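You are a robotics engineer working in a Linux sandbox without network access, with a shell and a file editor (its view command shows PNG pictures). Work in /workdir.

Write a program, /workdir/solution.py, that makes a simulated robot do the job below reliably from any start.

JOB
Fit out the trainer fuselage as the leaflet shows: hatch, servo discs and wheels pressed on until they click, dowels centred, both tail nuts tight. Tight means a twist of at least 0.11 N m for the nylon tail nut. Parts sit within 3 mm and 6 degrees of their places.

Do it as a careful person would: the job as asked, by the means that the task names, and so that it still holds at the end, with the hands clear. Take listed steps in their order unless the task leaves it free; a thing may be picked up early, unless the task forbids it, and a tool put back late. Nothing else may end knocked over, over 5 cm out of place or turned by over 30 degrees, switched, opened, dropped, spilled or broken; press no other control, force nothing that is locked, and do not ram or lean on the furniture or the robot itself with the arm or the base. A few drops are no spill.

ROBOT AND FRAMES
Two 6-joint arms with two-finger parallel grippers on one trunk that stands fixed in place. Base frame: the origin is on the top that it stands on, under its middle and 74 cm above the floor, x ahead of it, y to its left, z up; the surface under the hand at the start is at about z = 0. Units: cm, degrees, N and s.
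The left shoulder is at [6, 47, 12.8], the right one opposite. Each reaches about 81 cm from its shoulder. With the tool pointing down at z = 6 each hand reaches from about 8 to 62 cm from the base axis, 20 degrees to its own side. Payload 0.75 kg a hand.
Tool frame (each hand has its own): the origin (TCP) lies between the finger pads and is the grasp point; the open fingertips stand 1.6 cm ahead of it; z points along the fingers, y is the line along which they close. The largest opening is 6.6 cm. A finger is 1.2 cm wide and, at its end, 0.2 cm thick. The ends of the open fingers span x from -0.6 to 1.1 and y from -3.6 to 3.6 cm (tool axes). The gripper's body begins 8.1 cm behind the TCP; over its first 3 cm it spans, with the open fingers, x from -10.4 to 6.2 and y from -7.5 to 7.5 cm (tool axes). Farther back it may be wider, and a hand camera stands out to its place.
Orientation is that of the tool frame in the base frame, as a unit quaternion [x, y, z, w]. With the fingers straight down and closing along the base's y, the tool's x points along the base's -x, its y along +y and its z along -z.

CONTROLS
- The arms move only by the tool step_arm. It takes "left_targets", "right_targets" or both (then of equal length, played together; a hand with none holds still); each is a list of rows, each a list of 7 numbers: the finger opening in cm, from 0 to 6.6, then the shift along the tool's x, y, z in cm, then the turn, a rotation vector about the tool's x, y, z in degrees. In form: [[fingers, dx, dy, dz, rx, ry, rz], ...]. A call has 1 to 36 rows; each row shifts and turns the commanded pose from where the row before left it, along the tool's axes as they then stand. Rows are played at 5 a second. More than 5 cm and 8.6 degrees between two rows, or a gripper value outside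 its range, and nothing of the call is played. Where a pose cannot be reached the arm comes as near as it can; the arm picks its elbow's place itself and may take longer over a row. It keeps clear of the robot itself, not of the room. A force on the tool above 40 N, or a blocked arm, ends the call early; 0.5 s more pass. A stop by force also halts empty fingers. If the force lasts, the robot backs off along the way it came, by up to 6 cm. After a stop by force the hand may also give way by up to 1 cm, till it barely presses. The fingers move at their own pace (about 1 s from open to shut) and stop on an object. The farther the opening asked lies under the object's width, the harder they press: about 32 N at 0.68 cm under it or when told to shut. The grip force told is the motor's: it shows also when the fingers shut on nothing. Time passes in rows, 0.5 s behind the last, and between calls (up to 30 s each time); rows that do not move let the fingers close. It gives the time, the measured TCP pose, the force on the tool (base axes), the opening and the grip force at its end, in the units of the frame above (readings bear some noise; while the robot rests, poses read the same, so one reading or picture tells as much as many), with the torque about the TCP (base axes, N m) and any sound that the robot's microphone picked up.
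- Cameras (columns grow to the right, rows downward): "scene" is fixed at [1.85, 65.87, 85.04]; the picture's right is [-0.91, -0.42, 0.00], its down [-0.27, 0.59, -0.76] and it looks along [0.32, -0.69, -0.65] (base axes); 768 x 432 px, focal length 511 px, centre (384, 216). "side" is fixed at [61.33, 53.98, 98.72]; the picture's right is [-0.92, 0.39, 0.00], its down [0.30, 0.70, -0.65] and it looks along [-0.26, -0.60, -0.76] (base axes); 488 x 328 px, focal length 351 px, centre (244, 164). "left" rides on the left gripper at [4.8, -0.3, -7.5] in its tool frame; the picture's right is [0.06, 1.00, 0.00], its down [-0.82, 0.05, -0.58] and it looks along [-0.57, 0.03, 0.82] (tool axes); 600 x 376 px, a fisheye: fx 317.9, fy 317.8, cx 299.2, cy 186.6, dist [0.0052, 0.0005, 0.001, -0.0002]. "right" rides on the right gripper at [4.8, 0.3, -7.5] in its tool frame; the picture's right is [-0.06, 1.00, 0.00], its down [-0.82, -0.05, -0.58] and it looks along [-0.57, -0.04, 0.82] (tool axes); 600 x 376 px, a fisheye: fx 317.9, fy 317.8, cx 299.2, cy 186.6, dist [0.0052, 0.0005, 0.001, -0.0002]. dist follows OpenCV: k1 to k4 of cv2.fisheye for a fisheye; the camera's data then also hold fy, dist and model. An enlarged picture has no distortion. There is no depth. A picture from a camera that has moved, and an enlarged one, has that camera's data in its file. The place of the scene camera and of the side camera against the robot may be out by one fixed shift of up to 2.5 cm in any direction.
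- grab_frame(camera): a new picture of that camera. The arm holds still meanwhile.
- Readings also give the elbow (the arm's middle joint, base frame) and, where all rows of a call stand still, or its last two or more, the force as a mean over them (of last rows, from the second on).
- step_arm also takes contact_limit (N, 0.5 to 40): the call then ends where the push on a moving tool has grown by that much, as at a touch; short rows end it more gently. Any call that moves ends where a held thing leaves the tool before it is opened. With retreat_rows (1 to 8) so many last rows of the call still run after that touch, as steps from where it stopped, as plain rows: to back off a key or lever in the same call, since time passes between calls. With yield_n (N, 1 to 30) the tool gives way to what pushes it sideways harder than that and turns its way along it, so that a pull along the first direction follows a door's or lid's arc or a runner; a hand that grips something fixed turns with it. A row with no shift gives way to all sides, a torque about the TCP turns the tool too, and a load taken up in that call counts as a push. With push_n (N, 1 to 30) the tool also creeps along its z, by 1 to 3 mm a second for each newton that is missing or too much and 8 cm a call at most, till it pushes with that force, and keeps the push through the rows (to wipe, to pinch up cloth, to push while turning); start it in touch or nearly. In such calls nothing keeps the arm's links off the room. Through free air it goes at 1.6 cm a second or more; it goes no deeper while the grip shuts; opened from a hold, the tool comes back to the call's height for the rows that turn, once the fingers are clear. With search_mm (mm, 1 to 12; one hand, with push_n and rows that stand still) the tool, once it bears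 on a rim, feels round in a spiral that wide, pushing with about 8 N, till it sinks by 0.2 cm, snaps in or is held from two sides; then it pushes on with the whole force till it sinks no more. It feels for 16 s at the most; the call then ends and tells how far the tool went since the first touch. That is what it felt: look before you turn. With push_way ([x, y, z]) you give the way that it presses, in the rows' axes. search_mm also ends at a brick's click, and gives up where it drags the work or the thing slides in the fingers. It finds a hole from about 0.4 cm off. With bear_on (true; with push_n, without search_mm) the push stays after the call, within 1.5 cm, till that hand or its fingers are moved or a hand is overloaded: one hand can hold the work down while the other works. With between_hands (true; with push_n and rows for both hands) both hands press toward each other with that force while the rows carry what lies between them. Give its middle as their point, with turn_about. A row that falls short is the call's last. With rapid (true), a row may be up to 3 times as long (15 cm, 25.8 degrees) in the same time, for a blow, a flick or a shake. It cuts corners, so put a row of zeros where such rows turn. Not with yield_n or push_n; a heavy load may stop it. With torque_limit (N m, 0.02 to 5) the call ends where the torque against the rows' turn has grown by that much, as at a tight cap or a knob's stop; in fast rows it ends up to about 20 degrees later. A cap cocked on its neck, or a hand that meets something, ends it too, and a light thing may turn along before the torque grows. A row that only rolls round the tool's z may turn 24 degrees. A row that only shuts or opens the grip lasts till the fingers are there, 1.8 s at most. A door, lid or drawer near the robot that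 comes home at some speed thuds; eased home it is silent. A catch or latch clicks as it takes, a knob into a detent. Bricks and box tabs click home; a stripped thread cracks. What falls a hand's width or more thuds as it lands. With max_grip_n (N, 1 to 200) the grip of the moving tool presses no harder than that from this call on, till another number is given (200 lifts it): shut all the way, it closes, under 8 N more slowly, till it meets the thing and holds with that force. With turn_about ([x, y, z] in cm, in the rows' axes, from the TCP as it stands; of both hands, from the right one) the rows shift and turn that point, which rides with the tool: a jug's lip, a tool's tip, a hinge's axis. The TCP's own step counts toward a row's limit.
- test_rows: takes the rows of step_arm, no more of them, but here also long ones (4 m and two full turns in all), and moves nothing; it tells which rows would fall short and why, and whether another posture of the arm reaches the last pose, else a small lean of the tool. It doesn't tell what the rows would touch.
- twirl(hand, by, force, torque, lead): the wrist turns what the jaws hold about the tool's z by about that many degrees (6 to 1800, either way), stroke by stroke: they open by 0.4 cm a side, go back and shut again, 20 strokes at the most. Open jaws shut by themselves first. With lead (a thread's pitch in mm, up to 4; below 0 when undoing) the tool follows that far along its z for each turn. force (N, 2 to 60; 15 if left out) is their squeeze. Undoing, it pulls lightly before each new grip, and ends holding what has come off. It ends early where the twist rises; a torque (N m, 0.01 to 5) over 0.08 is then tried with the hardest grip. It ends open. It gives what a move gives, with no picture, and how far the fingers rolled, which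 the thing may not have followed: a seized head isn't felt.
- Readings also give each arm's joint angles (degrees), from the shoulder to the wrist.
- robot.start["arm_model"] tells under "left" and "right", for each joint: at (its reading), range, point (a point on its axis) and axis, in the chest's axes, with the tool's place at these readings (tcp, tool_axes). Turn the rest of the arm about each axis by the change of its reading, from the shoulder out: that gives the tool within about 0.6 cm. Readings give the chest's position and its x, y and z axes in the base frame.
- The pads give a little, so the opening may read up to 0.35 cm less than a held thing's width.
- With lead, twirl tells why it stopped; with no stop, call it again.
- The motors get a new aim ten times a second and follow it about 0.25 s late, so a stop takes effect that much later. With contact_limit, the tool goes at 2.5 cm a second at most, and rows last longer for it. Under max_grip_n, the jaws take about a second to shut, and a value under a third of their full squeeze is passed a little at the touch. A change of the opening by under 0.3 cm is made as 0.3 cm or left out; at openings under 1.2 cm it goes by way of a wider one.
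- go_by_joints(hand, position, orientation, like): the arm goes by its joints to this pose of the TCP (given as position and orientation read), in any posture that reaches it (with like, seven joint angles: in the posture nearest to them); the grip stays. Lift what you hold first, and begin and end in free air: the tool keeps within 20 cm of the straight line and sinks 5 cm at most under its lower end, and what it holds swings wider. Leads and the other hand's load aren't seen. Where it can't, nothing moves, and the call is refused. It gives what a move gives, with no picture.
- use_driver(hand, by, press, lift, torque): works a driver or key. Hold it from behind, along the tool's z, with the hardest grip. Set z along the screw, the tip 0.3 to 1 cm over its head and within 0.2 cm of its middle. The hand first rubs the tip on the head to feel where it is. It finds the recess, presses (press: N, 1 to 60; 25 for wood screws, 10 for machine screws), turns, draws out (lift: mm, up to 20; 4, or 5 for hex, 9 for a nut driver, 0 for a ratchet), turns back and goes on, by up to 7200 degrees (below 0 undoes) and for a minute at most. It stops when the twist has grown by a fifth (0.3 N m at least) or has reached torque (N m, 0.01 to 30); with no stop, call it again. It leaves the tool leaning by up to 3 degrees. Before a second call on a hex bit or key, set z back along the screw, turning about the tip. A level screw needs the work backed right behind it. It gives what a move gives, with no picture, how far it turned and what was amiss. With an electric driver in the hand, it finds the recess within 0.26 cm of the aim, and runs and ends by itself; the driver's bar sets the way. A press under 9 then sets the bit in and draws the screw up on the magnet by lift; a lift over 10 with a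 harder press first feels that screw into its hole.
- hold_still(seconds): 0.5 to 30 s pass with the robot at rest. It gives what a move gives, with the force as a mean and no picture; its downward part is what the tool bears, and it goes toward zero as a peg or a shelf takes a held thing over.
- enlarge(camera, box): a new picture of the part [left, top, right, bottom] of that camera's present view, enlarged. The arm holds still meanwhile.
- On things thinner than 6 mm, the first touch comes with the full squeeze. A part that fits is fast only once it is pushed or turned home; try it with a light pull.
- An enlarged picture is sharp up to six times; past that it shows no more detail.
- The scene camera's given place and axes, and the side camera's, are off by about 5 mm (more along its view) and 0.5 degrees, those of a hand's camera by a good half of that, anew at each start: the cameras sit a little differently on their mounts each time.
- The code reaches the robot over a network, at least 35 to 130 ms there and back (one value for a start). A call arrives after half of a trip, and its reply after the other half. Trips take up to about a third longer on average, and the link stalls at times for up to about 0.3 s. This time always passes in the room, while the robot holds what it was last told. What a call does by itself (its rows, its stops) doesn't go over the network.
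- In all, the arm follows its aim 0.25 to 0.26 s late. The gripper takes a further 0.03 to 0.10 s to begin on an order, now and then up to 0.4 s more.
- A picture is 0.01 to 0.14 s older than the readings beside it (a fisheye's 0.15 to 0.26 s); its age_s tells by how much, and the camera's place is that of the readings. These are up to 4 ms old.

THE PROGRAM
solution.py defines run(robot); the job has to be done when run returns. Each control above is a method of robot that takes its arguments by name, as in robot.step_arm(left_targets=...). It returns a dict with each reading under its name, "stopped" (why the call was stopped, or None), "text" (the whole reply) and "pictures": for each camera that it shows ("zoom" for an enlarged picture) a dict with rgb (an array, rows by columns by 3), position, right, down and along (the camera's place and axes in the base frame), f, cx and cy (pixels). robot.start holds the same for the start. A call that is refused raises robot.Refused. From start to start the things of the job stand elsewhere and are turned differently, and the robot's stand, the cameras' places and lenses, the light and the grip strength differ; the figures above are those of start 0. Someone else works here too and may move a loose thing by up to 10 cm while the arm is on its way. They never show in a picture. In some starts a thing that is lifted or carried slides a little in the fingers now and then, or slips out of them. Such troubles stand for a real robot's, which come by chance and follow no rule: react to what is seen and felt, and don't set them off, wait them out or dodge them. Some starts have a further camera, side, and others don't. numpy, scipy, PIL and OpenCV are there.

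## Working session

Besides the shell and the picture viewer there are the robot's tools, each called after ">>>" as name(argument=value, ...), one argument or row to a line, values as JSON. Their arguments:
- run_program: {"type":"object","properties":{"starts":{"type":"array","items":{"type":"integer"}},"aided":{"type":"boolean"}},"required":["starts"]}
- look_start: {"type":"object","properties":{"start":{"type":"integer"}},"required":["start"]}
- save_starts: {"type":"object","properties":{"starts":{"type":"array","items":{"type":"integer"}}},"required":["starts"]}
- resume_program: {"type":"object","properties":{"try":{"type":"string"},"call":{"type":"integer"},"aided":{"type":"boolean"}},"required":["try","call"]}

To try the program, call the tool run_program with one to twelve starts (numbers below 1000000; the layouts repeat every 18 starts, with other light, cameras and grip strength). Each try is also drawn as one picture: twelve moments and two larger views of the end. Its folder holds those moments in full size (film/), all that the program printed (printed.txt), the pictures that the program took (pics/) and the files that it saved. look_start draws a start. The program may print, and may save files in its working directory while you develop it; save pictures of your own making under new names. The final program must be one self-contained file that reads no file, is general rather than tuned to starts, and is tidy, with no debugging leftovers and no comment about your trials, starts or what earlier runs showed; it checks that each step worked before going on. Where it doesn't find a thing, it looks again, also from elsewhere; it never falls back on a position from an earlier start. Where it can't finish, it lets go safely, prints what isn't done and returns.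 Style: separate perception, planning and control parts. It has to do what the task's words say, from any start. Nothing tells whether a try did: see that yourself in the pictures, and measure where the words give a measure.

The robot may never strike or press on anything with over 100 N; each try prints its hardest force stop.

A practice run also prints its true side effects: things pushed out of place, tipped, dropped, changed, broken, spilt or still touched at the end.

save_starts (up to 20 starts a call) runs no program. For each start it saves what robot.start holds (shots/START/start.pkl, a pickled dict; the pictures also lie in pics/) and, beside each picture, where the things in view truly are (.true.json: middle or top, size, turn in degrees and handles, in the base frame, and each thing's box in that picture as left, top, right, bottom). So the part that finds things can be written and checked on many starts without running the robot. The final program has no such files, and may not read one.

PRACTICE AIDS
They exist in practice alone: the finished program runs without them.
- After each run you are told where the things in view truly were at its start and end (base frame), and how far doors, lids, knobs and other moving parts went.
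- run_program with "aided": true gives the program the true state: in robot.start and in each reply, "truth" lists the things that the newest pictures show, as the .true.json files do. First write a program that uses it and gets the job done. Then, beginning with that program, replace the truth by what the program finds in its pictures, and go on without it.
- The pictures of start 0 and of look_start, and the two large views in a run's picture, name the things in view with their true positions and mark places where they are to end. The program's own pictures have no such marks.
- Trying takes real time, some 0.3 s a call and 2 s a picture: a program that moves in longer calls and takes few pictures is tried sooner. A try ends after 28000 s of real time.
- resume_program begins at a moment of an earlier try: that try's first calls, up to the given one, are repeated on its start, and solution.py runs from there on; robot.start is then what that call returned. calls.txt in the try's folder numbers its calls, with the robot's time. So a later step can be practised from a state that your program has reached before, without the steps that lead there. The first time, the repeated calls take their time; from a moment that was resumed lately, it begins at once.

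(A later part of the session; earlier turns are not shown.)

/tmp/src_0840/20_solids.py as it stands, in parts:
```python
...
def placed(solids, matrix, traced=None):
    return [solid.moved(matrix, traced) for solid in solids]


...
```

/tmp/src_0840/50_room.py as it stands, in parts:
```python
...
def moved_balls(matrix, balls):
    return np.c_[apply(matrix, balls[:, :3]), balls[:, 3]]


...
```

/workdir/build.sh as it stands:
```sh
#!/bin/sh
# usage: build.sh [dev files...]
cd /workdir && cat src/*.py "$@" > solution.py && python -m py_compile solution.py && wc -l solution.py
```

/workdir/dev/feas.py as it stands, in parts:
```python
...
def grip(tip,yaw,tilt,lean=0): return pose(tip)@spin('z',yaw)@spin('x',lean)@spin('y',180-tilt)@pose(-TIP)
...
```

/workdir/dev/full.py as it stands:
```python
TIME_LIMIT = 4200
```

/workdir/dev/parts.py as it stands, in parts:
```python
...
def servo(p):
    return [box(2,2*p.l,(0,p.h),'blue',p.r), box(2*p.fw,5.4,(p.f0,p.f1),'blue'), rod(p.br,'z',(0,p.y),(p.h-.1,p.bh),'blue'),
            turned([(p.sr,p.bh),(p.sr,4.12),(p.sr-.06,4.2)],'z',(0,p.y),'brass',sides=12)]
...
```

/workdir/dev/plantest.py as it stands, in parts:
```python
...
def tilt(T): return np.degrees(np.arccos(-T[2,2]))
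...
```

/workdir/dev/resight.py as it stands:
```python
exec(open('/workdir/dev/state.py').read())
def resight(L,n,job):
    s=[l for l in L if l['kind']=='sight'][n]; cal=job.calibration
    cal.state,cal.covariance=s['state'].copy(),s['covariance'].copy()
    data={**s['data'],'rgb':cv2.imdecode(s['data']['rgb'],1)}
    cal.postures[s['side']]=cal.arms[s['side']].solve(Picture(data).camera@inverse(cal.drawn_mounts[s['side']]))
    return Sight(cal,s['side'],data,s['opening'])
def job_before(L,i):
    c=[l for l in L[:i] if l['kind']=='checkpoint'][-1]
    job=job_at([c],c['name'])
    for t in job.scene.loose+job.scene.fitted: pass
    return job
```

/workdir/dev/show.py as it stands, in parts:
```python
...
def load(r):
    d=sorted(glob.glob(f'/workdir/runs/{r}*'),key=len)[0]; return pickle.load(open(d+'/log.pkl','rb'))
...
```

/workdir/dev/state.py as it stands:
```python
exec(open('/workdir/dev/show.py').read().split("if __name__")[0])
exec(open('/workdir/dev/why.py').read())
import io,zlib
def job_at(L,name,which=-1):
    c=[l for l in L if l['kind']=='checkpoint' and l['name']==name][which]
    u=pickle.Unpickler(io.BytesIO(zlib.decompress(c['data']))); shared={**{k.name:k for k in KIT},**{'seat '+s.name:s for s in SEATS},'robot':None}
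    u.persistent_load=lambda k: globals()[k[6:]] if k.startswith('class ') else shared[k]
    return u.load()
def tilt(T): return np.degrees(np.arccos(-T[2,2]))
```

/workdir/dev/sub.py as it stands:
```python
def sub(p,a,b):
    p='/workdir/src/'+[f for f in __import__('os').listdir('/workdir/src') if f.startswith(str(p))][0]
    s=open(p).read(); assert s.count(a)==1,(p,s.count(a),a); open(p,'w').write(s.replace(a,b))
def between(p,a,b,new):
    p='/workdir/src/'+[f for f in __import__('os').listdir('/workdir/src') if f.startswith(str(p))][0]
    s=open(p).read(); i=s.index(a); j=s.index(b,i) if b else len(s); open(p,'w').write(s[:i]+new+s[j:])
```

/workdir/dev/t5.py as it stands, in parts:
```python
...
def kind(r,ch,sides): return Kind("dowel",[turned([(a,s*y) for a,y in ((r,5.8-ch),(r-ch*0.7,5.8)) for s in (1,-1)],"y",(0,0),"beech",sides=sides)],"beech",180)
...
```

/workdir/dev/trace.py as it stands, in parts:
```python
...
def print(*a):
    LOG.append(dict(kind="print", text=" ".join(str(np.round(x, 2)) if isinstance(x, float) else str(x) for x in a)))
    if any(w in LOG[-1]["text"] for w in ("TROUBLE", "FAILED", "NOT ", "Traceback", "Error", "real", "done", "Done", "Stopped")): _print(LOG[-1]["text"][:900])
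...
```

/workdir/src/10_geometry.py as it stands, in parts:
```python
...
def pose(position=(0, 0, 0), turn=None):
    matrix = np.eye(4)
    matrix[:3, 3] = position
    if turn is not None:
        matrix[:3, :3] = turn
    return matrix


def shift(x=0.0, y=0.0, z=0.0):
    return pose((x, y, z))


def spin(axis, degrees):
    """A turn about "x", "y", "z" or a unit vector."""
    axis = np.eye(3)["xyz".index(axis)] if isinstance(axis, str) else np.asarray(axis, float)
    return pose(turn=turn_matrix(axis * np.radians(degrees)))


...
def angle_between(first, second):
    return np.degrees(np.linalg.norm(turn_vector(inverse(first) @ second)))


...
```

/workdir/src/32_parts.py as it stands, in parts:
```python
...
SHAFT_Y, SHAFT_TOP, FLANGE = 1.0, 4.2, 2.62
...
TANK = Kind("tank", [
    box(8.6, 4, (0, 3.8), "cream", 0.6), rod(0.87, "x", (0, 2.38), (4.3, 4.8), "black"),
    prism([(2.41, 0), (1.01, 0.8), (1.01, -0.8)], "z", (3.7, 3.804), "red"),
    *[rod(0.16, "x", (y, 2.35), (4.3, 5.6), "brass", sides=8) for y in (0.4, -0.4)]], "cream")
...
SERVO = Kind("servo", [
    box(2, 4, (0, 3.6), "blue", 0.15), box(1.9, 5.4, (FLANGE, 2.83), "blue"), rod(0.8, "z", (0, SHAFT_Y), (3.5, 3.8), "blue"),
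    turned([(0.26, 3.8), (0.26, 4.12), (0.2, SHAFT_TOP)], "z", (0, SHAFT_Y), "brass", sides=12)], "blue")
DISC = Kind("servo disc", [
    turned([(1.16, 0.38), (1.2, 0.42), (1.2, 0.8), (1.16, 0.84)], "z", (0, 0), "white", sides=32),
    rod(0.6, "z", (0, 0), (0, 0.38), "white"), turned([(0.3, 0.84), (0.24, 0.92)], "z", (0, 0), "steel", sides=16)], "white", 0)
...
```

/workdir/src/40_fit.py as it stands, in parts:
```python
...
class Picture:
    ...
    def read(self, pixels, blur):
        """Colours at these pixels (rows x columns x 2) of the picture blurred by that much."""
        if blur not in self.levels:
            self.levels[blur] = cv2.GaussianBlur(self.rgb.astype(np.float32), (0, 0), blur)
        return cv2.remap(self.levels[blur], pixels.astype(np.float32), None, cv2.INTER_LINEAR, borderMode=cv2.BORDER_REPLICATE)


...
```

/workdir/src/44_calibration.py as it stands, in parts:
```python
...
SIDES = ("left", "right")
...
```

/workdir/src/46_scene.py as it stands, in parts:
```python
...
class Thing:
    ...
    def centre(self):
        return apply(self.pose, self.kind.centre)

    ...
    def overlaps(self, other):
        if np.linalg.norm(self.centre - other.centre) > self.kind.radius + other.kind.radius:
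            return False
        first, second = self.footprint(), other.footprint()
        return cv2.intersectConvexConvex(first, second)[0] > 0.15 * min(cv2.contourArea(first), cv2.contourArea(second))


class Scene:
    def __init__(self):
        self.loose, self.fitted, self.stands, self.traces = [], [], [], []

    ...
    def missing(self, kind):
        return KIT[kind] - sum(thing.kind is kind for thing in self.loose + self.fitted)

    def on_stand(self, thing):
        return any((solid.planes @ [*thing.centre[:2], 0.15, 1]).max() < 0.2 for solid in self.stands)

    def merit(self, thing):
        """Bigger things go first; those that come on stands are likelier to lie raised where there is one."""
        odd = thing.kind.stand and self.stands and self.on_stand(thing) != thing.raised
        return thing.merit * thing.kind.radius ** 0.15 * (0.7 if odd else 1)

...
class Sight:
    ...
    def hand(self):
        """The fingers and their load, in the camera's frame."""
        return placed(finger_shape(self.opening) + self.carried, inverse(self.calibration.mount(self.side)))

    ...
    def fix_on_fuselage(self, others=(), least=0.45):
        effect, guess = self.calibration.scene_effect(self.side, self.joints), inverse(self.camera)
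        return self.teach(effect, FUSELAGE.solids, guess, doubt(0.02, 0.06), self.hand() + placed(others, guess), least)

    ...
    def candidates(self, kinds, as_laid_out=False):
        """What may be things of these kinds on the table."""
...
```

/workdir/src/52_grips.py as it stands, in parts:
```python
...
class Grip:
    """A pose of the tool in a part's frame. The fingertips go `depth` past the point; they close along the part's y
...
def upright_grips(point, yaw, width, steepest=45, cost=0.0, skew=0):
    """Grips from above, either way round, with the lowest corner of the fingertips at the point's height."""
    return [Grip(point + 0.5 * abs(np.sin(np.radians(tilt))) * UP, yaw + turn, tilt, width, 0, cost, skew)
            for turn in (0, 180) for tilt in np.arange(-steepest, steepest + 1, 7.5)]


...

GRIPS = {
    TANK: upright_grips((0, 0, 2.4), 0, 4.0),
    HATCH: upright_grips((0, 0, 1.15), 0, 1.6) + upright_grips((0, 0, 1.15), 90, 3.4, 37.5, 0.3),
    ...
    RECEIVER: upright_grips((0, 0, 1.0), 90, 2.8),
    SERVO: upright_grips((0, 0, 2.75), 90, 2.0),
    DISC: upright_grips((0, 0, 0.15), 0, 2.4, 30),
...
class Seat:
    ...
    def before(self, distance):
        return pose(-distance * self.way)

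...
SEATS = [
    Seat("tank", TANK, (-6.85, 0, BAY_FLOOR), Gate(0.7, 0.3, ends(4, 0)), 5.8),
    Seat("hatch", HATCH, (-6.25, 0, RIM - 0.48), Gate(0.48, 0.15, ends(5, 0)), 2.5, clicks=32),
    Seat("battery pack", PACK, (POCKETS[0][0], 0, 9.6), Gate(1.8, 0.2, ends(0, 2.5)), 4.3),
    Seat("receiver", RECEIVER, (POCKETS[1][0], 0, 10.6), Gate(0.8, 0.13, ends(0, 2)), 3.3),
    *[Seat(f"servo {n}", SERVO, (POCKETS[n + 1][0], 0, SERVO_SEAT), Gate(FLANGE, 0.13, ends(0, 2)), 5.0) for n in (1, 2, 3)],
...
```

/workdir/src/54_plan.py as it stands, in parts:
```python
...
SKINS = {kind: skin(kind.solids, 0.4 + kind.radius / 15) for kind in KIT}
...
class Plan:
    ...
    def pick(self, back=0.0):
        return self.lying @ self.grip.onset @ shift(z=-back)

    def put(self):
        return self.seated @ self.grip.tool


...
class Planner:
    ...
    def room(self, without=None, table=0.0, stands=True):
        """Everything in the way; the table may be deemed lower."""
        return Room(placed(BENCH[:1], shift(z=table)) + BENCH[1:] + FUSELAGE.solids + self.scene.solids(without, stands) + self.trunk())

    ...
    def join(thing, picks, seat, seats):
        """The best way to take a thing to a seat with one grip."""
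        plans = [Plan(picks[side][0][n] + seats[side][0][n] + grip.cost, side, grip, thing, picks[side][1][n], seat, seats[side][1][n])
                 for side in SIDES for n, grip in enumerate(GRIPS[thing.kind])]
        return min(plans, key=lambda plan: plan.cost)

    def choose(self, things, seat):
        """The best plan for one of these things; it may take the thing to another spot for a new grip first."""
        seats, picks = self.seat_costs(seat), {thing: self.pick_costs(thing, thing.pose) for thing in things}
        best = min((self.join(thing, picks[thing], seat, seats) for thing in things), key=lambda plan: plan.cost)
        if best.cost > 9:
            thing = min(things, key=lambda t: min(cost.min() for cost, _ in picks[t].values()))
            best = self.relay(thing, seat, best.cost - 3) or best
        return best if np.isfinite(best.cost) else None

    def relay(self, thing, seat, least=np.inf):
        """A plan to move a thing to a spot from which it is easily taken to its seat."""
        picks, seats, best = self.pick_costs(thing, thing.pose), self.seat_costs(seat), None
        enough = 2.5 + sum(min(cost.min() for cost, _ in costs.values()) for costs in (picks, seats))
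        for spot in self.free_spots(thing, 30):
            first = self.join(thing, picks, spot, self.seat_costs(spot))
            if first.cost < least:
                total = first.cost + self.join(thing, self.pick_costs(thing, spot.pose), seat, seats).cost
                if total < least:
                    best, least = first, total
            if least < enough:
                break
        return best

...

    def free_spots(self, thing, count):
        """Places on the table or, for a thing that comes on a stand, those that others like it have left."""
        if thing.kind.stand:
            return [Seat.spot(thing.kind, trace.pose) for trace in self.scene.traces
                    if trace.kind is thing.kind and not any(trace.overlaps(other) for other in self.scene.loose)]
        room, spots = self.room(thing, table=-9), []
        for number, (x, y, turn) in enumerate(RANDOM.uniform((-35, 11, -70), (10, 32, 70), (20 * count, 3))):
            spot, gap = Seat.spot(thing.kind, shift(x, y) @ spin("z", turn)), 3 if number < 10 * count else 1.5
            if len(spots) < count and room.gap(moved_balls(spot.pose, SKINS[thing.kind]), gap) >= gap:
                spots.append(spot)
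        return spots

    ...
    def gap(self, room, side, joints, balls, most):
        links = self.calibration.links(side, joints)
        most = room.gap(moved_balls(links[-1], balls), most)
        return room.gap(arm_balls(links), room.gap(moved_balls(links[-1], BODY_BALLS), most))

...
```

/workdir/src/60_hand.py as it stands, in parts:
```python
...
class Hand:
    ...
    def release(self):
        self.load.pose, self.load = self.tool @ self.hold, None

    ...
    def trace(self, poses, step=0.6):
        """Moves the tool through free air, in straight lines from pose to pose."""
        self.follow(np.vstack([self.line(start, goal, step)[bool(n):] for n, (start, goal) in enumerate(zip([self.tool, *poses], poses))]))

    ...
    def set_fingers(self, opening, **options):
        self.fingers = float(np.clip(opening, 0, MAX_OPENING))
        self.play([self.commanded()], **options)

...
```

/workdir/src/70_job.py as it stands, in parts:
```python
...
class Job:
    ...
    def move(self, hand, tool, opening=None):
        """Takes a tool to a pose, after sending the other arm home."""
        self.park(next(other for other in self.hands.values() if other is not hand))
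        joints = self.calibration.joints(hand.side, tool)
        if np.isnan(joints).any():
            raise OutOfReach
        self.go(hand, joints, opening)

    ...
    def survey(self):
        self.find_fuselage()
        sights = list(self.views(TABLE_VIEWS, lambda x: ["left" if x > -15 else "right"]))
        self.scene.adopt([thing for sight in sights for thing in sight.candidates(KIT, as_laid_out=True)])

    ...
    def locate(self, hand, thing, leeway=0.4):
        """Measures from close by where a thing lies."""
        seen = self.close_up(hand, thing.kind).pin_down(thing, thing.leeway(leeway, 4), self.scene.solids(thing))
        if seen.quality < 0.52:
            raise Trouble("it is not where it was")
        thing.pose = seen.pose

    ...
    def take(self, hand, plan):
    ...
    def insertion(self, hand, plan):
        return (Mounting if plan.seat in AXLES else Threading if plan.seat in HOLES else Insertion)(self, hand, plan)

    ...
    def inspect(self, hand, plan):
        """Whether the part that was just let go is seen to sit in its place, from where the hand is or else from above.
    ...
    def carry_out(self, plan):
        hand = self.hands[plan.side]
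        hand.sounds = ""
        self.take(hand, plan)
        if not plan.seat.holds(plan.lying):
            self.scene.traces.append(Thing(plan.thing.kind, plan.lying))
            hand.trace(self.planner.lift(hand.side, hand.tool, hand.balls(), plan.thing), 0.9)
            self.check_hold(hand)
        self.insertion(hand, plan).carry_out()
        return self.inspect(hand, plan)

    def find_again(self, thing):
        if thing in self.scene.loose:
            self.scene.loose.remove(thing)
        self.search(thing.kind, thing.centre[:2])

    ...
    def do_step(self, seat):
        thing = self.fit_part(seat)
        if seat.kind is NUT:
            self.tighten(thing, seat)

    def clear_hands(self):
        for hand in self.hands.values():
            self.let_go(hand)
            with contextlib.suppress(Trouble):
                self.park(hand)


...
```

View /workdir/v/a.png

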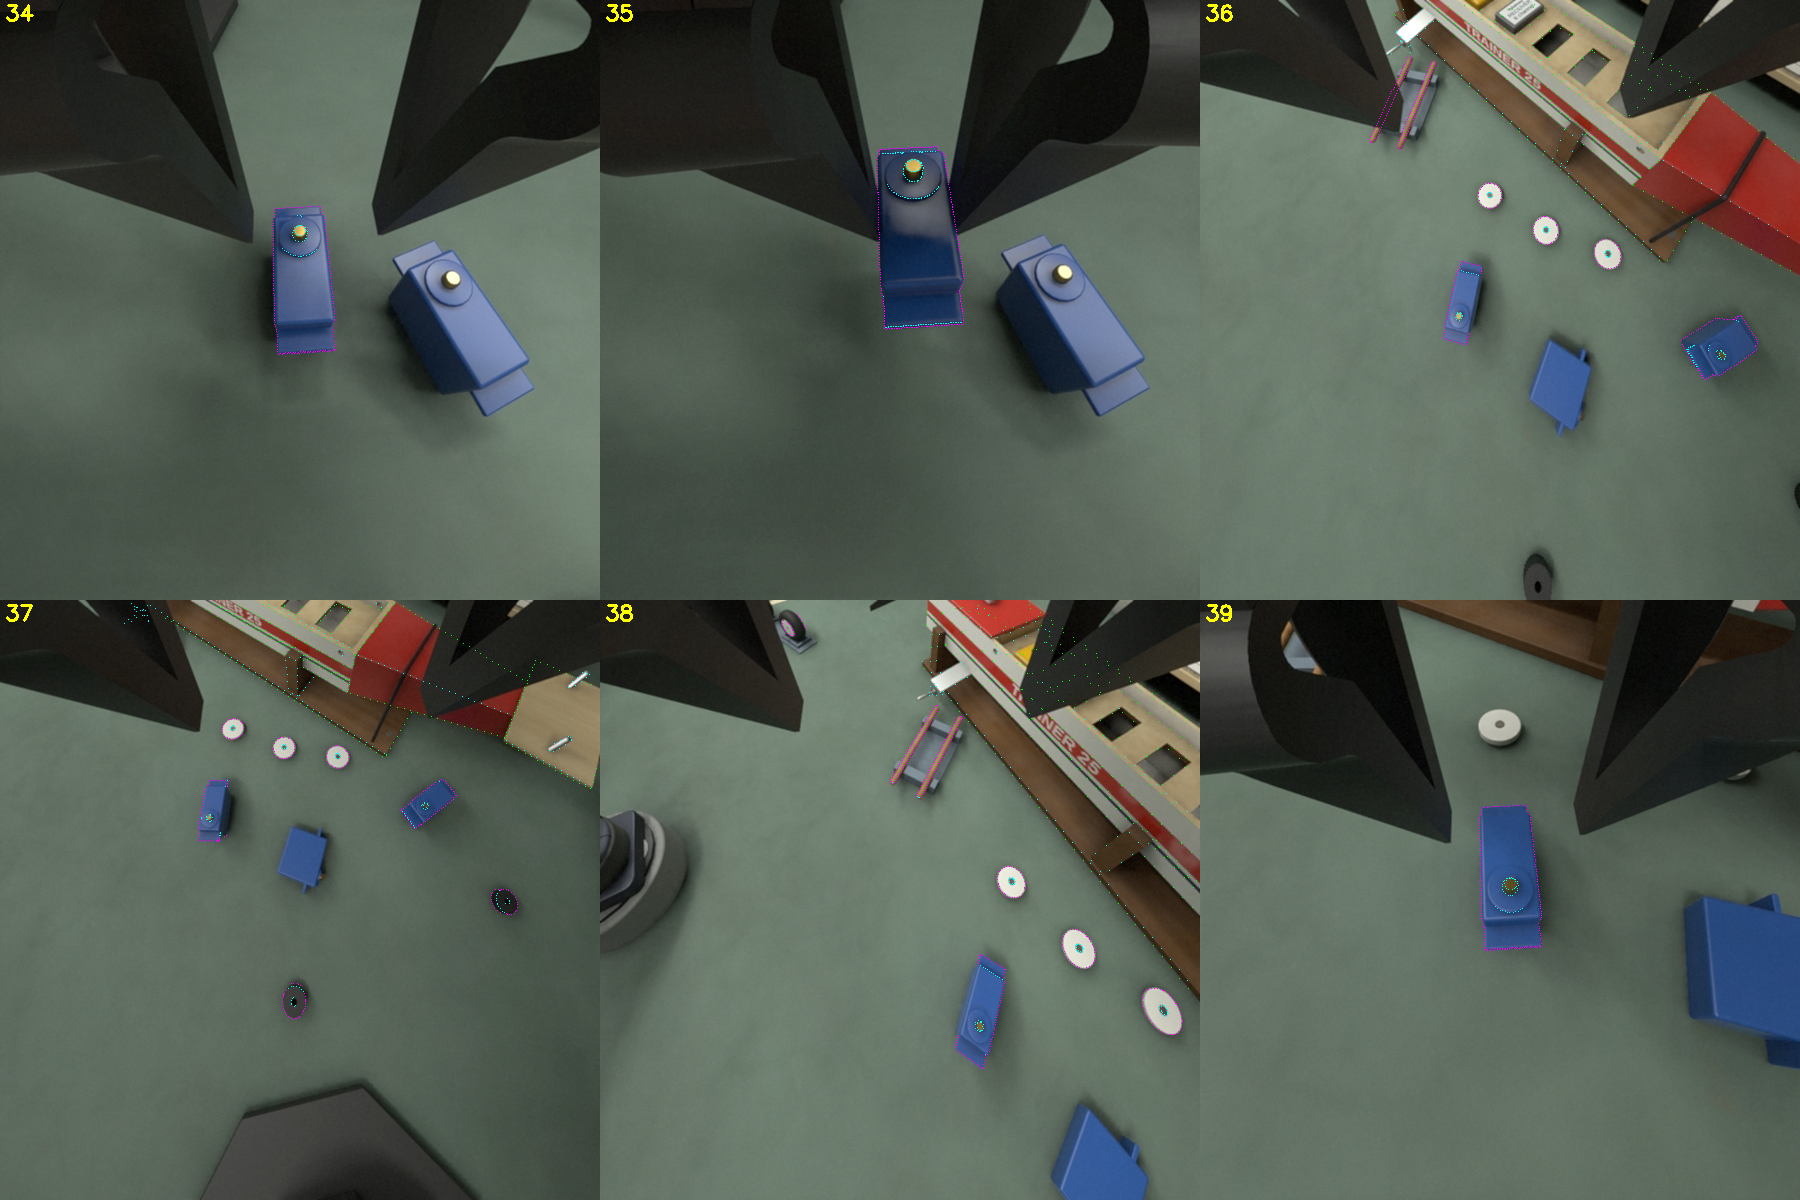

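```bash
cd /workdir && cp -r src /workdir/v/src_041 && cat > /tmp/e1.py <<'EOF'
exec(open('/workdir/dev/sub.py').read())
sub(32,'''"brass", sides=12)], "blue")
DISC''','''"brass", sides=12)],
    "blue", fallen=[shift(z=1) @ spin("y", turn) @ shift(z=-SHAFT_TOP / 2) for turn in (90, -90)])
DISC''')
sub(52,'''    SERVO: upright_grips((0, 0, 2.75), 90, 2.0),''','''    SERVO: upright_grips((0, 0, 2.75), 90, 2.0) + RIGHTING_GRIPS,''')
sub(52,'''GRIPS = {
    TANK''','''# Slantwise across the ends of a servo's flange: to take it from where it lies on its side, and to stand it up.
RIGHTING_GRIPS = [Grip((0, 0, FLANGE + 0.1), yaw, side * tilt, 5.4, 0.35, 4)
                  for yaw in (0, 180) for side in (1, -1) for tilt in np.arange(22.5, 68, 7.5)]
GRIPS = {
    TANK''')
sub(54,'''                 for side in SIDES for n, grip in enumerate(GRIPS[thing.kind])]''','''                 for side in SIDES for n, grip in enumerate(GRIPS[thing.kind]) if not (grip in RIGHTING_GRIPS and seat in SEATS)]''')
sub(46,'''        self.loose, self.fitted, self.stands, self.traces = [], [], [], []''','''        self.loose, self.fitted, self.stands, self.traces, self.mistakes = [], [], [], [], []''')
sub(46,'''        """Bigger things go first; those that come on stands are likelier to lie raised where there is one."""
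        odd = thing.kind.stand and self.stands and self.on_stand(thing) != thing.raised
        return thing.merit * thing.kind.radius ** 0.15 * (0.7 if odd else 1)''','''        """Bigger things go first. Those that come on stands are likelier to lie raised where there is one, and a pose
        is less likely if a close look has belied it before."""
        odd = bool(thing.kind.stand and self.stands) and self.on_stand(thing) != thing.raised
        belied = sum(other.kind is thing.kind and other.overlaps(thing) and angle_between(other.pose, thing.pose) < 30
                     for other in self.mistakes)
        return thing.merit * thing.kind.radius ** 0.15 * 0.7 ** odd * 0.85 ** belied''')
sub(70,'''        if seen.quality < 0.52:
''','''        if seen.quality < 0.52:
            self.scene.mistakes.append(Thing(thing.kind, thing.pose))
''')
sub(70,'''        self.insertion(hand, plan).carry_out()
        return self.inspect(hand, plan)
''','''        self.insertion(hand, plan).carry_out()
        if plan.grip in RIGHTING_GRIPS:
            self.find_again(plan.thing)
            return False
        return self.inspect(hand, plan)
''')
EOF
python /tmp/e1.py && ./build.sh dev/trace.py dev/full.py && cat dev/common.py | head -40
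cat > /tmp/t1.py <<'EOF'
exec(open('/workdir/dev/resight.py').read())
import time
for run,ns in (('041_start63',[36,37,38,46,47,48,49,50,51]),):
    L=load(run); job=job_at(L,'servo 1')
    for n in ns:
        s=resight(L,n,job); s.fix_on_fuselage(); t=time.time()
        c=s.candidates([SERVO])
        print(n,round(time.time()-t,1))
        for th in sorted(c,key=lambda t:(round(t.centre[0]/4),-t.merit)): print('   ',th.centre.round(1),'x',th.pose[:3,0].round(1),'z',th.pose[:3,2].round(1),round(th.merit,2))
EOF
python /tmp/t1.py
```

```text
2603 solution.py
import sys,glob,pickle,time,json,os
from PIL import Image
for f in sorted(glob.glob('/workdir/src/*.py')): exec(compile(open(f).read(),f,'exec'))
np.set_printoptions(precision=2,suppress=True,linewidth=220)
def draw(pic,solids,others=(),col=(255,0,255),img=None,count=900):
    img=pic.rgb.copy() if img is None else img
    o=Outline(pic,list(solids)+placed(others,np.eye(4),False),count)
    for p,k in zip(o.pixels,o.known):
        x,y=np.rint(p).astype(int); img[y,x]=col if k else (0,255,255)
    return img
def sheet(ims,out,cols=3,scale=1,rot=True):
    if os.path.exists(out): os.remove(out)
    ims=[np.ascontiguousarray(i[::-1,::-1]) if rot else i for i in ims]
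    h=max(i.shape[0] for i in ims); w=max(i.shape[1] for i in ims); rows=(len(ims)+cols-1)//cols
    M=np.zeros((rows*h,cols*w,3),np.uint8)
    for k,i in enumerate(ims): M[k//cols*h:k//cols*h+i.shape[0],k%cols*w:k%cols*w+i.shape[1]]=i
    if scale!=1: M=cv2.resize(M,None,fx=scale,fy=scale,interpolation=cv2.INTER_AREA)
    Image.fromarray(M).save(out)
class NS(dict):
    __getattr__=dict.__getitem__
def rtool(r,h): return pose(r[h+'_position'],Rotation.from_quat(r[h+'_orientation']).as_matrix())
def bundle(build,P,sig,pics,poses,widths,pose_doubt=(1,3),others=None,prior_poses=None,verbose=True):
    "poses: camera<-model for each picture (list of lists of pictures allowed)"
    P=NS(P); P0=dict(P); names=[n for n in P if sig.get(n,sig['*'])>0]; sg=np.array([sig.get(n,sig['*']) for n in names]); poses=list(poses)
    for width in widths:
        sol=build(P); base=[s.points for s in sol]; off=np.r_[0,np.cumsum([len(b) for b in base])]; B=np.vstack(base)
        D=np.array([(np.vstack([s.points for s in build(NS({**P,n:P[n]+1e-4}))])-B)/1e-4 for n in names])
        A=[];E=[];W=[]
        for k,(pl,T) in enumerate(zip(pics,poses)):
            pl=pl if isinstance(pl,list) else [pl]; Js=[];es=[];ws=[]
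            for pic in pl:
                o=Outline(pic,placed(sol,T)+(placed(others[k],np.eye(4),False) if others else []),1500)
                if len(o.points)<5: continue
                d=D[:,off[o.source[:,0]]+o.source[:,1]]*(1-o.share)[:,None]+D[:,off[o.source[:,0]]+o.source[:,2]]*o.share[:,None]
                Jp=np.einsum('nij,ij->in',d,o.gradient()@T[:3,:3]); sc=1 if width<4 else 2
                Js.append(np.c_[Jp,o.jacobian()]); es.append(Evidence(o,int(3*width/sc+3),sc)); ws.append(o.weight)
            ev=es[0]; ev.offsets,ev.scores=np.vstack([e.offsets for e in es]),np.vstack([e.scores for e in es])
            A.append(np.vstack(Js)); E.append(ev); W.append(np.concatenate(ws))
        n=len(names); N=n+6*len(pics); x=np.zeros(N)
        for it in range(6):
36 2.0
    [-51.1   8.1   2.1] x [ 0.9 -0.4 -0. ] z [0. 0. 1.] 0.78
    [-51.1   8.1   2.1] x [-0.9  0.4  0. ] z [0. 0. 1.] 0.64
    [-43.9  18.7   1. ] x [-0.  0.  1.] z [-1.  -0.3 -0. ] 0.74
    [-43.9  18.7   1. ] x [-0. -0. -1.] z [-1.  -0.3  0. ] 0.53
    [-34.5  20.6   2.1] x [0.8 0.6 0. ] z [-0.  0.  1.] 0.78
    [-34.5  20.6   2.1] x [-0.8 -0.6 -0. ] z [-0. -0.  1.] 0.62
    [-34.5  20.6   2.1] x [0.8 0.6 0. ] z [-0.  0.  1.] 0.49
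37 1.4
    [-51.1   8.1   2.1] x [ 0.9 -0.4  0. ] z [0. 0. 1.] 0.79
    [-51.1   8.1   2.1] x [-0.9  0.4  0. ] z [0. 0. 1.] 0.69
    [-43.9  18.7   1. ] x [0. 0. 1.] z [-1.  -0.3  0. ] 0.74
    [-43.9  18.7   1. ] x [-0. -0. -1.] z [-1.  -0.3  0. ] 0.6
    [-43.4  18.9   1. ] x [-0. -0. -1.] z [ 0.9  0.3 -0. ] 0.46
    [-43.3  18.9   1. ] x [0. 0. 1.] z [ 1.   0.3 -0. ] 0.42
    [-34.5  20.6   2.1] x [0.8 0.6 0. ] z [-0.  0.  1.] 0.68
    [-34.5  20.6   2.1] x [-0.8 -0.6 -0. ] z [-0.  0.  1.] 0.52
38 1.6
    [-44.   18.7   1. ] x [-0. -0. -1.] z [-1.  -0.3  0. ] 0.72
    [-44.   18.7   0.9] x [0. 0. 1.] z [-1.  -0.3  0. ] 0.69
    [-43.9  18.8   1. ] x [-0.  0. -1.] z [-0.3  1.   0. ] 0.44
    [-43.5  18.9   0.9] x [ 0. -0. -1.] z [1.  0.3 0. ] 0.41
    [-43.4  18.9   1. ] x [0. 0. 1.] z [ 1.   0.3 -0. ] 0.37
    [-34.5  20.6   2.1] x [ 0.8  0.6 -0. ] z [0. 0. 1.] 0.85
    [-34.5  20.6   2.1] x [-0.8 -0.6  0. ] z [0. 0. 1.] 0.7
46 1.3
    [-51.1   8.1   2.1] x [ 0.9 -0.4 -0. ] z [0. 0. 1.] 0.79
    [-51.1   8.1   2.1] x [-0.9  0.4  0. ] z [0. 0. 1.] 0.69
    [-43.9  18.7   0.9] x [-0.  0.  1.] z [-1.  -0.3  0. ] 0.77
    [-43.9  18.7   0.9] x [ 0. -0. -1.] z [-1.  -0.3 -0. ] 0.6
    [-43.3  18.9   0.9] x [ 0. -0. -1.] z [ 1.   0.3 -0. ] 0.51
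    [-43.3  18.9   0.9] x [0. 0. 1.] z [ 1.   0.3 -0. ] 0.51
    [-43.9  18.7   0.9] x [ 0. -0. -1.] z [-1.  -0.3  0. ] 0.51
47 0.9
    [-51.1   8.1   2.1] x [ 0.9 -0.4 -0. ] z [0. 0. 1.] 0.84
    [-51.1   8.1   2.1] x [-0.9  0.4  0. ] z [0. 0. 1.] 0.64
    [-43.9  18.7   1. ] x [ 0. -0.  1.] z [-1.  -0.3  0. ] 0.76
    [-43.9  18.7   1. ] x [-0. -0. -1.] z [-1.  -0.3  0. ] 0.56
    [-43.4  18.9   1. ] x [0. 0. 1.] z [ 1.   0.3 -0. ] 0.47
    [-43.4  18.9   1. ] x [-0.  0. -1.] z [ 0.9  0.3 -0. ] 0.41
48 1.2
    [-44.   18.7   1. ] x [-0. -0. -1.] z [-1.  -0.3  0. ] 0.72
    [-44.   18.7   1. ] x [0. 0. 1.] z [-1.  -0.3  0. ] 0.65
    [-43.4  18.9   1. ] x [0. 0. 1.] z [ 1.   0.3 -0. ] 0.42
    [-43.9  18.8   1. ] x [ 0. -0.  1.] z [-0.3  1.   0. ] 0.4
    [-43.4  18.9   1. ] x [ 0.  0. -1.] z [1.  0.3 0. ] 0.37
49 1.7
    [-51.2   8.1   2.1] x [ 0.9 -0.4 -0. ] z [ 0. -0.  1.] 0.71
    [-51.2   8.1   2.1] x [-0.9  0.4  0. ] z [0. 0. 1.] 0.54
    [-44.   18.7   1. ] x [0. 0. 1.] z [-1.  -0.3  0. ] 0.48
50 0.9
    [-51.2   8.1   2.1] x [ 0.9 -0.4 -0. ] z [0. 0. 1.] 0.55
    [-51.2   8.1   2.1] x [-0.9  0.4  0. ] z [0. 0. 1.] 0.49
51 0.4
    [-44.   18.6   0.9] x [ 0.  0. -1.] z [-1.  -0.3 -0. ] 0.68
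    [-44.   18.6   0.9] x [-0. -0.  1.] z [-1.  -0.3 -0. ] 0.62
    [-42.6  18.8   2. ] x [ 0.9  0.3 -0. ] z [ 0. -0.  1.] 0.38
    [-43.7  18.6   0.9] x [-0. -0.  1.] z [ 1.  -0.2  0. ] 0.33
    [-43.8  19.1   1. ] x [ 0.  0. -1.] z [-0.3  1.   0. ] 0.32
```

```bash
cd /workdir && cat > /tmp/e2.py <<'EOF'
exec(open('/workdir/dev/sub.py').read())
between(46,'    def merit(self, thing):','class Sight:','''    def merit(self, thing):
        """Bigger things go first; those that come on stands are likelier to lie raised where there is one."""
        odd = thing.kind.stand and self.stands and self.on_stand(thing) != thing.raised
        return self.credit(thing) * thing.kind.radius ** 0.15 * (0.7 if odd else 1)

    def credit(self, thing):
        """A candidate counts for less each time that a close look has shown no such thing to lie that way up there."""
        alike = [other for other in self.mistakes if other.kind is thing.kind and other.pose[:3, 2] @ thing.pose[:3, 2] > 0.8]
        return thing.merit * 0.85 ** sum(other.overlaps(thing) for other in alike)

    def adopt(self, candidates):
        """Takes the likeliest of these for the things that are missing; each place is explained only once."""
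        for thing in sorted(candidates, key=self.merit, reverse=True):
            if self.missing(thing.kind) and self.credit(thing) > 0.3 and not any(thing.overlaps(other) for other in self.loose):
                self.loose.append(thing)
                if thing.raised and not self.on_stand(thing):
                    self.stands += placed(thing.kind.stand, thing.pose)


''')
EOF
python /tmp/e2.py && ./build.sh dev/trace.py dev/full.py
cat > /tmp/t2.py <<'EOF'
exec(open('/workdir/dev/resight.py').read())
import time
rng=np.random.default_rng(int(sys.argv[2]))
L=load(sys.argv[1]); job=job_at(L,'servo 1'); job.scene.mistakes=[]
th=min([t for t in job.scene.loose if t.kind is SERVO],key=lambda t:abs(t.centre[0]+40))
others=[t for t in job.scene.loose if t is not th]
for k in range(10):
    for _ in range(50):
        x,y=(rng.uniform(-48,-15),rng.uniform(9,25)) ; turn=rng.uniform(-180,180)
        th.pose=shift(x,y)@spin('z',turn)@SERVO.rests[1+k%2]
        if job.planner.room(th,table=-9).gap(moved_balls(th.pose,SKINS[SERVO]),0.3)>=0.3: break
    t=time.time(); p=job.planner.choose([th],SEATS[4])
    print(round(x),round(y),'z',th.pose[:3,2].round(1),None if p is None else (p.side,round(p.cost,1),p.seat.name,p.seat.pose[:2,3].round(0),round(tilt(p.pick())),round(tilt(p.put()))),round(time.time()-t,1),flush=True)
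EOF
(timeout 300 python /tmp/t2.py 041_start63 1 > /tmp/o1.txt 2>&1 &) ; timeout 300 python /tmp/t2.py 041_start56 2; sleep 5; cat /tmp/o1.txt
```

```text
2605 solution.py
-39 14 z [-0.4  0.9  0. ] ('right', np.float64(8.4), 'spot', array([-25.,  24.]), 45, 45) 2.7
-45 19 z [-0.1 -1.   0. ] None 1.8
-26 18 z [-0.6 -0.8  0. ] None 2.4
-27 24 z [-0.4 -0.9  0. ] ('right', np.float64(6.4), 'spot', array([-28.,  28.]), 38, 52) 2.1
-35 12 z [ 0.6 -0.8  0. ] None 1.8
-31 23 z [ 0.2 -1.   0. ] ('right', np.float64(6.7), 'spot', array([-27.,  31.]), 38, 52) 1.8
-25 11 z [-0.8 -0.6  0. ] None 1.8
-20 19 z [-0.8  0.6  0. ] ('left', np.float64(12.5), 'spot', array([-7., 32.]), 23, 68) 1.9
-34 23 z [0.8 0.7 0. ] ('right', np.float64(22.6), 'spot', array([-23.,  22.]), 23, 68) 2.2
-21 17 z [-0.4 -0.9  0. ] None 1.7
-31 24 z [-0.6 -0.8  0. ] ('right', np.float64(6.4), 'spot', array([-12.,  22.]), 38, 52) 3.3
-47 21 z [-1.  -0.2  0. ] ('right', np.float64(18.1), 'spot', array([-24.,  26.]), 52, 38) 3.2
-41 13 z [-0.  1.  0.] ('right', np.float64(7.1), 'spot', array([-11.,  28.]), 38, 52) 2.5
-39 17 z [ 1.  -0.1  0. ] None 1.9
-22 19 z [-0.9  0.5  0. ] None 1.7
-47 17 z [-1.   0.3  0. ] ('right', np.float64(9.9), 'spot', array([-27.,  31.]), 30, 60) 2.0
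-46 19 z [-0.6  0.8  0. ] None 1.8
-43 22 z [-0.4 -0.9  0. ] ('right', np.float64(6.4), 'spot', array([-34.,  29.]), 38, 52) 1.9
-20 23 z [ 1.  -0.2  0. ] ('right', np.float64(8.2), 'spot', array([-2., 19.]), 30, 60) 2.2
-24 22 z [-0.2  1.   0. ] ('right', np.float64(6.9), 'spot', array([-32.,  31.]), 45, 45) 1.9
```

```bash
cd /workdir && cat > /tmp/e3.py <<'EOF'
exec(open('/workdir/dev/sub.py').read())
sub(52,'''# Slantwise across the ends of a servo's flange: to take it from where it lies on its side, and to stand it up.
''','''# Across the ends of a servo's flange: to take it from where it lies on its side, and to turn it round or stand it up.
''')
sub(52,'for tilt in np.arange(22.5, 68, 7.5)]','for tilt in (*np.arange(22.5, 68, 7.5), 80, 90, 100, 115)]')
sub(54,'''            best = self.relay(thing, seat, best.cost - 3) or best
''','''            best = self.relay(thing, seat, best.cost - 3) or best
            if best.cost > 13 and thing.kind is SERVO and thing.pose[2, 2] < 0.5:
                best = self.turn_round(thing) or best
''')
sub(54,'''    def relay(self, thing, seat, least=np.inf):
        """A plan to move a thing to a spot from which it is easily taken to its seat."""''','''    def turn_round(self, servo):
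        """A plan to lay a servo that is on its side somewhere else, where it is more easily stood up."""
        rest = max(SERVO.rests, key=lambda rest: rest[2, :3] @ servo.pose[2, :3])
        return next(filter(None, (self.relay(servo, spot, most, rest) for most in (20, 40) for spot in self.free_spots(servo, 3))), None)

    def relay(self, thing, seat, least=np.inf, rest=np.eye(4)):
        """A plan to move a thing to a spot from which it is easily taken to its seat."""''')
sub(54,'self.free_spots(thing, 30):','self.free_spots(thing, 30, rest):')
sub(54,'def free_spots(self, thing, count):','def free_spots(self, thing, count, rest=np.eye(4)):')
sub(54,'shift(x, y) @ spin("z", turn)), 3 if','shift(x, y) @ spin("z", turn) @ rest), 3 if')
EOF
python /tmp/e3.py && ./build.sh dev/trace.py dev/full.py
python - <<'EOF'
s=open('/tmp/t2.py').read()
s=s.replace("round(tilt(p.put()))),round(time.time()-t,1),flush=True)","round(tilt(p.put())),p.seat.pose[:3,2].round(1)),round(time.time()-t,1),flush=True)\n    if p and p.seat.pose[2,2]<.5:\n        th.pose=p.seat.pose; p=job.planner.choose([th],SEATS[4]); print('     then',None if p is None else (p.side,round(p.cost,1),p.seat.pose[:3,2].round(1)))")
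open('/tmp/t2.py','w').write(s)
EOF
(timeout 300 python /tmp/t2.py 041_start63 1 > /tmp/o1.txt 2>&1 &) ; timeout 300 python /tmp/t2.py 041_start56 2; sleep 8; cat /tmp/o1.txt; grep -n "slipp\|left the tool" -B3 -A3 runs/041_start63/calls.txt | head; awk '{print}' runs/041_start63/calls.txt | sed -n '1,3p;195,235p' | cut -c1-150; python dev/show.py 041_start63 | grep "==" 
```

```text
2612 solution.py
-39 14 z [-0.4  0.9  0. ] ('right', np.float64(8.4), 'spot', array([-25.,  24.]), 45, 45, array([0., 0., 1.])) 2.1
-45 19 z [-0.1 -1.   0. ] ('right', np.float64(6.4), 'spot', array([-10.,  30.]), 22, 22, array([-0.4, -0.9,  0. ])) 5.2
     then ('right', np.float64(5.5), array([0., 0., 1.]))
-26 18 z [-0.6 -0.8  0. ] ('right', np.float64(9.4), 'spot', array([-31.,  28.]), 10, 10, array([ 0.8, -0.5,  0. ])) 4.8
     then ('left', np.float64(5.2), array([0., 0., 1.]))
-27 24 z [-0.4 -0.9  0. ] ('right', np.float64(7.2), 'spot', array([-24.,  13.]), 45, 45, array([0., 0., 1.])) 1.8
-35 12 z [ 0.6 -0.8  0. ] None 2.9
-31 23 z [ 0.2 -1.   0. ] ('right', np.float64(8.6), 'spot', array([-25.,  29.]), 45, 45, array([0., 0., 1.])) 2.2
-25 11 z [-0.8 -0.6  0. ] ('right', np.float64(11.6), 'spot', array([-27.,  27.]), 25, 25, array([ 0.7, -0.7,  0. ])) 5.8
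     then ('left', np.float64(5.4), array([0., 0., 1.]))
-20 19 z [-0.8  0.6  0. ] ('right', np.float64(7.2), 'spot', array([-26.,  32.]), 10, 10, array([-0.8, -0.6,  0. ])) 3.8
     then ('right', np.float64(5.8), array([0., 0., 1.]))
-34 23 z [0.8 0.7 0. ] ('left', np.float64(7.3), 'spot', array([-8., 28.]), 30, 30, array([ 0.8, -0.6,  0. ])) 7.4
     then ('left', np.float64(5.3), array([0., 0., 1.]))
-21 17 z [-0.4 -0.9  0. ] ('right', np.float64(7.0), 'spot', array([-1., 18.]), 22, 22, array([-1. ,  0.3,  0. ])) 5.1
     then ('left', np.float64(5.9), array([0., 0., 1.]))
-31 24 z [-0.6 -0.8  0. ] ('right', np.float64(6.4), 'spot', array([-12.,  22.]), 38, 52, array([0., 0., 1.])) 2.2
-47 21 z [-1.  -0.2  0. ] ('right', np.float64(8.5), 'spot', array([-10.,  30.]), 10, 10, array([-0.4, -0.9,  0. ])) 6.1
     then ('left', np.float64(6.2), array([0., 0., 1.]))
-41 13 z [-0.  1.  0.] ('right', np.float64(7.1), 'spot', array([-12.,  31.]), 38, 52, array([0., 0., 1.])) 2.2
-39 17 z [ 1.  -0.1  0. ] ('right', np.float64(8.9), 'spot', array([-11.,  32.]), 0, 0, array([-0.6, -0.8,  0. ])) 6.7
     then ('right', np.float64(5.0), array([0., 0., 1.]))
-22 19 z [-0.9  0.5  0. ] ('right', np.float64(7.2), 'spot', array([-18.,  32.]), 10, 10, array([ 0.4, -0.9,  0. ])) 3.8
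     then ('left', np.float64(5.7), array([0., 0., 1.]))
-47 17 z [-1.   0.3  0. ] ('right', np.float64(10.5), 'spot', array([-25.,  21.]), 38, 52, array([0., 0., 1.])) 2.2
-46 19 z [-0.6  0.8  0. ] ('right', np.float64(8.4), 'spot', array([-31.,  33.]), 0, 0, array([ 0.7, -0.7,  0. ])) 3.4
     then ('left', np.float64(5.7), array([0., 0., 1.]))
-43 22 z [-0.4 -0.9  0. ] ('right', np.float64(6.7), 'spot', array([-29.,  31.]), 45, 45, array([0., 0., 1.])) 1.9
-20 23 z [ 1.  -0.2  0. ] ('right', np.float64(9.7), 'spot', array([-11.,  25.]), 30, 60, array([0., 0., 1.])) 2.5
-24 22 z [-0.2  1.   0. ] ('right', np.float64(7.5), 'spot', array([-33.,  29.]), 52, 38, array([0., 0., 1.])) 2.0
1 2.4 s go_by_joints
2 5.2 s step_arm
3 6.0 s go_by_joints
195 349.8 s step_arm
196 349.9 s enlarge
197 353.6 s step_arm
198 353.7 s enlarge
199 358.3 s step_arm
200 358.4 s enlarge
201 362.6 s step_arm
202 362.7 s enlarge
203 370.9 s step_arm
204 371.0 s enlarge
205 376.0 s step_arm
206 376.0 s enlarge
207 380.6 s step_arm
208 386.0 s step_arm
209 386.1 s enlarge
210 392.3 s step_arm
211 398.4 s step_arm
212 398.5 s enlarge
213 399.4 s go_by_joints
214 400.2 s go_by_joints
215 401.0 s go_by_joints
216 402.2 s step_arm
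217 403.0 s go_by_joints
218 403.9 s go_by_joints
219 405.0 s step_arm
220 406.6 s step_arm
221 406.7 s enlarge
222 413.0 s step_arm
223 413.1 s enlarge
224 414.2 s go_by_joints
225 415.0 s go_by_joints
226 415.8 s go_by_joints
227 415.9 s enlarge
228 417.0 s go_by_joints
229 417.8 s go_by_joints
230 418.6 s go_by_joints
231 418.7 s enlarge
232 420.5 s step_arm
233 421.9 s step_arm
234 422.9 s step_arm
235 423.9 s step_arm
41 == tank call 27
94 == hatch call 52
143 == battery pack call 78
198 == receiver call 105
252 == servo 1 call 131
361 == servo 2 call 178
522 == servo 3 call 237
```

```bash
cd /workdir && python - <<'EOF'
import pickle
L=pickle.load(open('/workdir/runs/041_start63/log.pkl','rb'))
import json,glob
print([l for l in L if l['kind']=='play'][0]['reply']['left_position'],[l for l in L if l['kind']=='play'][0]['reply']['right_position'])
EOF
ls runs/041_start63/pics | head -5; head -c 600 runs/041_start63/printed.txt; ls shots | head -50 | tr '\n' ' '
```

```text
[27.56, 47.17, 29.45] [29.1, -20.03, 28.17]
000_left.json
000_left.png
000_right.json
000_right.png
000_scene.json
servo 1 TROUBLE it slipped out of the fingers at [-37.09  17.75  10.25] from [-40.11  21.16   2.11]
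servo 1 NOT SEATED
servo 2 TROUBLE it is not where it was at [-43.61  18.01   2.12] from [-43.61  18.01   2.12]
servo 2 NOT SEATED
servo 2 TROUBLE it is not where it was at [-42.6   18.83   2.02] from [-42.6   18.83   2.02]
servo 2 NOT SEATED
servo 3 TROUBLE it is not where it was at [-42.59  18.88   2.04] from [-42.59  18.88   2.04]
servo 3 NOT SEATED
servo 3 TROUBLE it is not where it was at [-42.46  18.91   2.09] from [-42.46  18.91   2.09]
servo 3 NOT SEATED
servo 3 TROUBLE it is not where i0 1 10 1000 1001 1002 1003 1004 1005 1006 1007 1008 1009 1010 1011 1012 1013 1014 1015 1016 1017 1018 1019 11 12 13 14 15 16 17 2 3 34 4 5 6 7 8 9 
```

>>> save_starts(
  starts=[63],
)

```text
shots/63: start.pkl, pics/000_scene.true.json, pics/000_right.true.json, pics/000_left.true.json, pics/000_side.true.json
```

```bash
cd /workdir && python - <<'EOF'
import pickle
s=pickle.load(open('/workdir/shots/63/start.pkl','rb')); print(s['left_position'],s['right_position'])
open('/workdir/dev/x8.py','w').write('''TIME_LIMIT = 1100
def experiment(robot):
    job = Job(robot); job.survey()
    if np.allclose(robot.start["right_position"], %r, atol=0.3) and np.allclose(robot.start["left_position"], %r, atol=0.3):
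        for seat in SEATS[:4]: job.do_step(seat)
    else:
        servos = [t for t in job.scene.loose if t.kind is SERVO]
        for n, servo in enumerate(servos[:2]):
            if n == 0:
                plan = job.planner.relay(servo, job.planner.free_spots(servo, 1)[0], 40, SERVO.rests[1 + int(robot.start["right_position"][0] * 100) %% 2])
                if plan: job.carry_out(plan)
                print("done laying", plan and plan.seat.pose[:3, 3], [(t.centre.round(1), t.pose[:3, 2].round(1)) for t in job.scene.loose if t.kind is SERVO])
            elif servo in job.scene.loose:
                plan = job.planner.relay(servo, SEATS[4]); hand = job.hands[plan.side]
                job.take(hand, plan); hand.trace([shift(z=4) @ hand.tool], 1)
                job.move(hand, shift(z=6) @ plan.seat.pose @ spin("y", 24) @ plan.grip.tool)
                hand.release(); hand.set_fingers(5); job.find_again(servo)
                print("done dropping", [(t.centre.round(1), t.pose[:3, 2].round(1)) for t in job.scene.loose if t.kind is SERVO])
    for seat in SEATS[4:7]: job.do_step(seat)
    print("done servos")
    job.clear_hands()
''' % (list(s['right_position']),list(s['left_position'])))
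EOF
./build.sh dev/trace.py dev/x8.py
```

```text
[39.58, 46.87, 27.35] [29.1, -20.03, 28.15]
2632 solution.py
```

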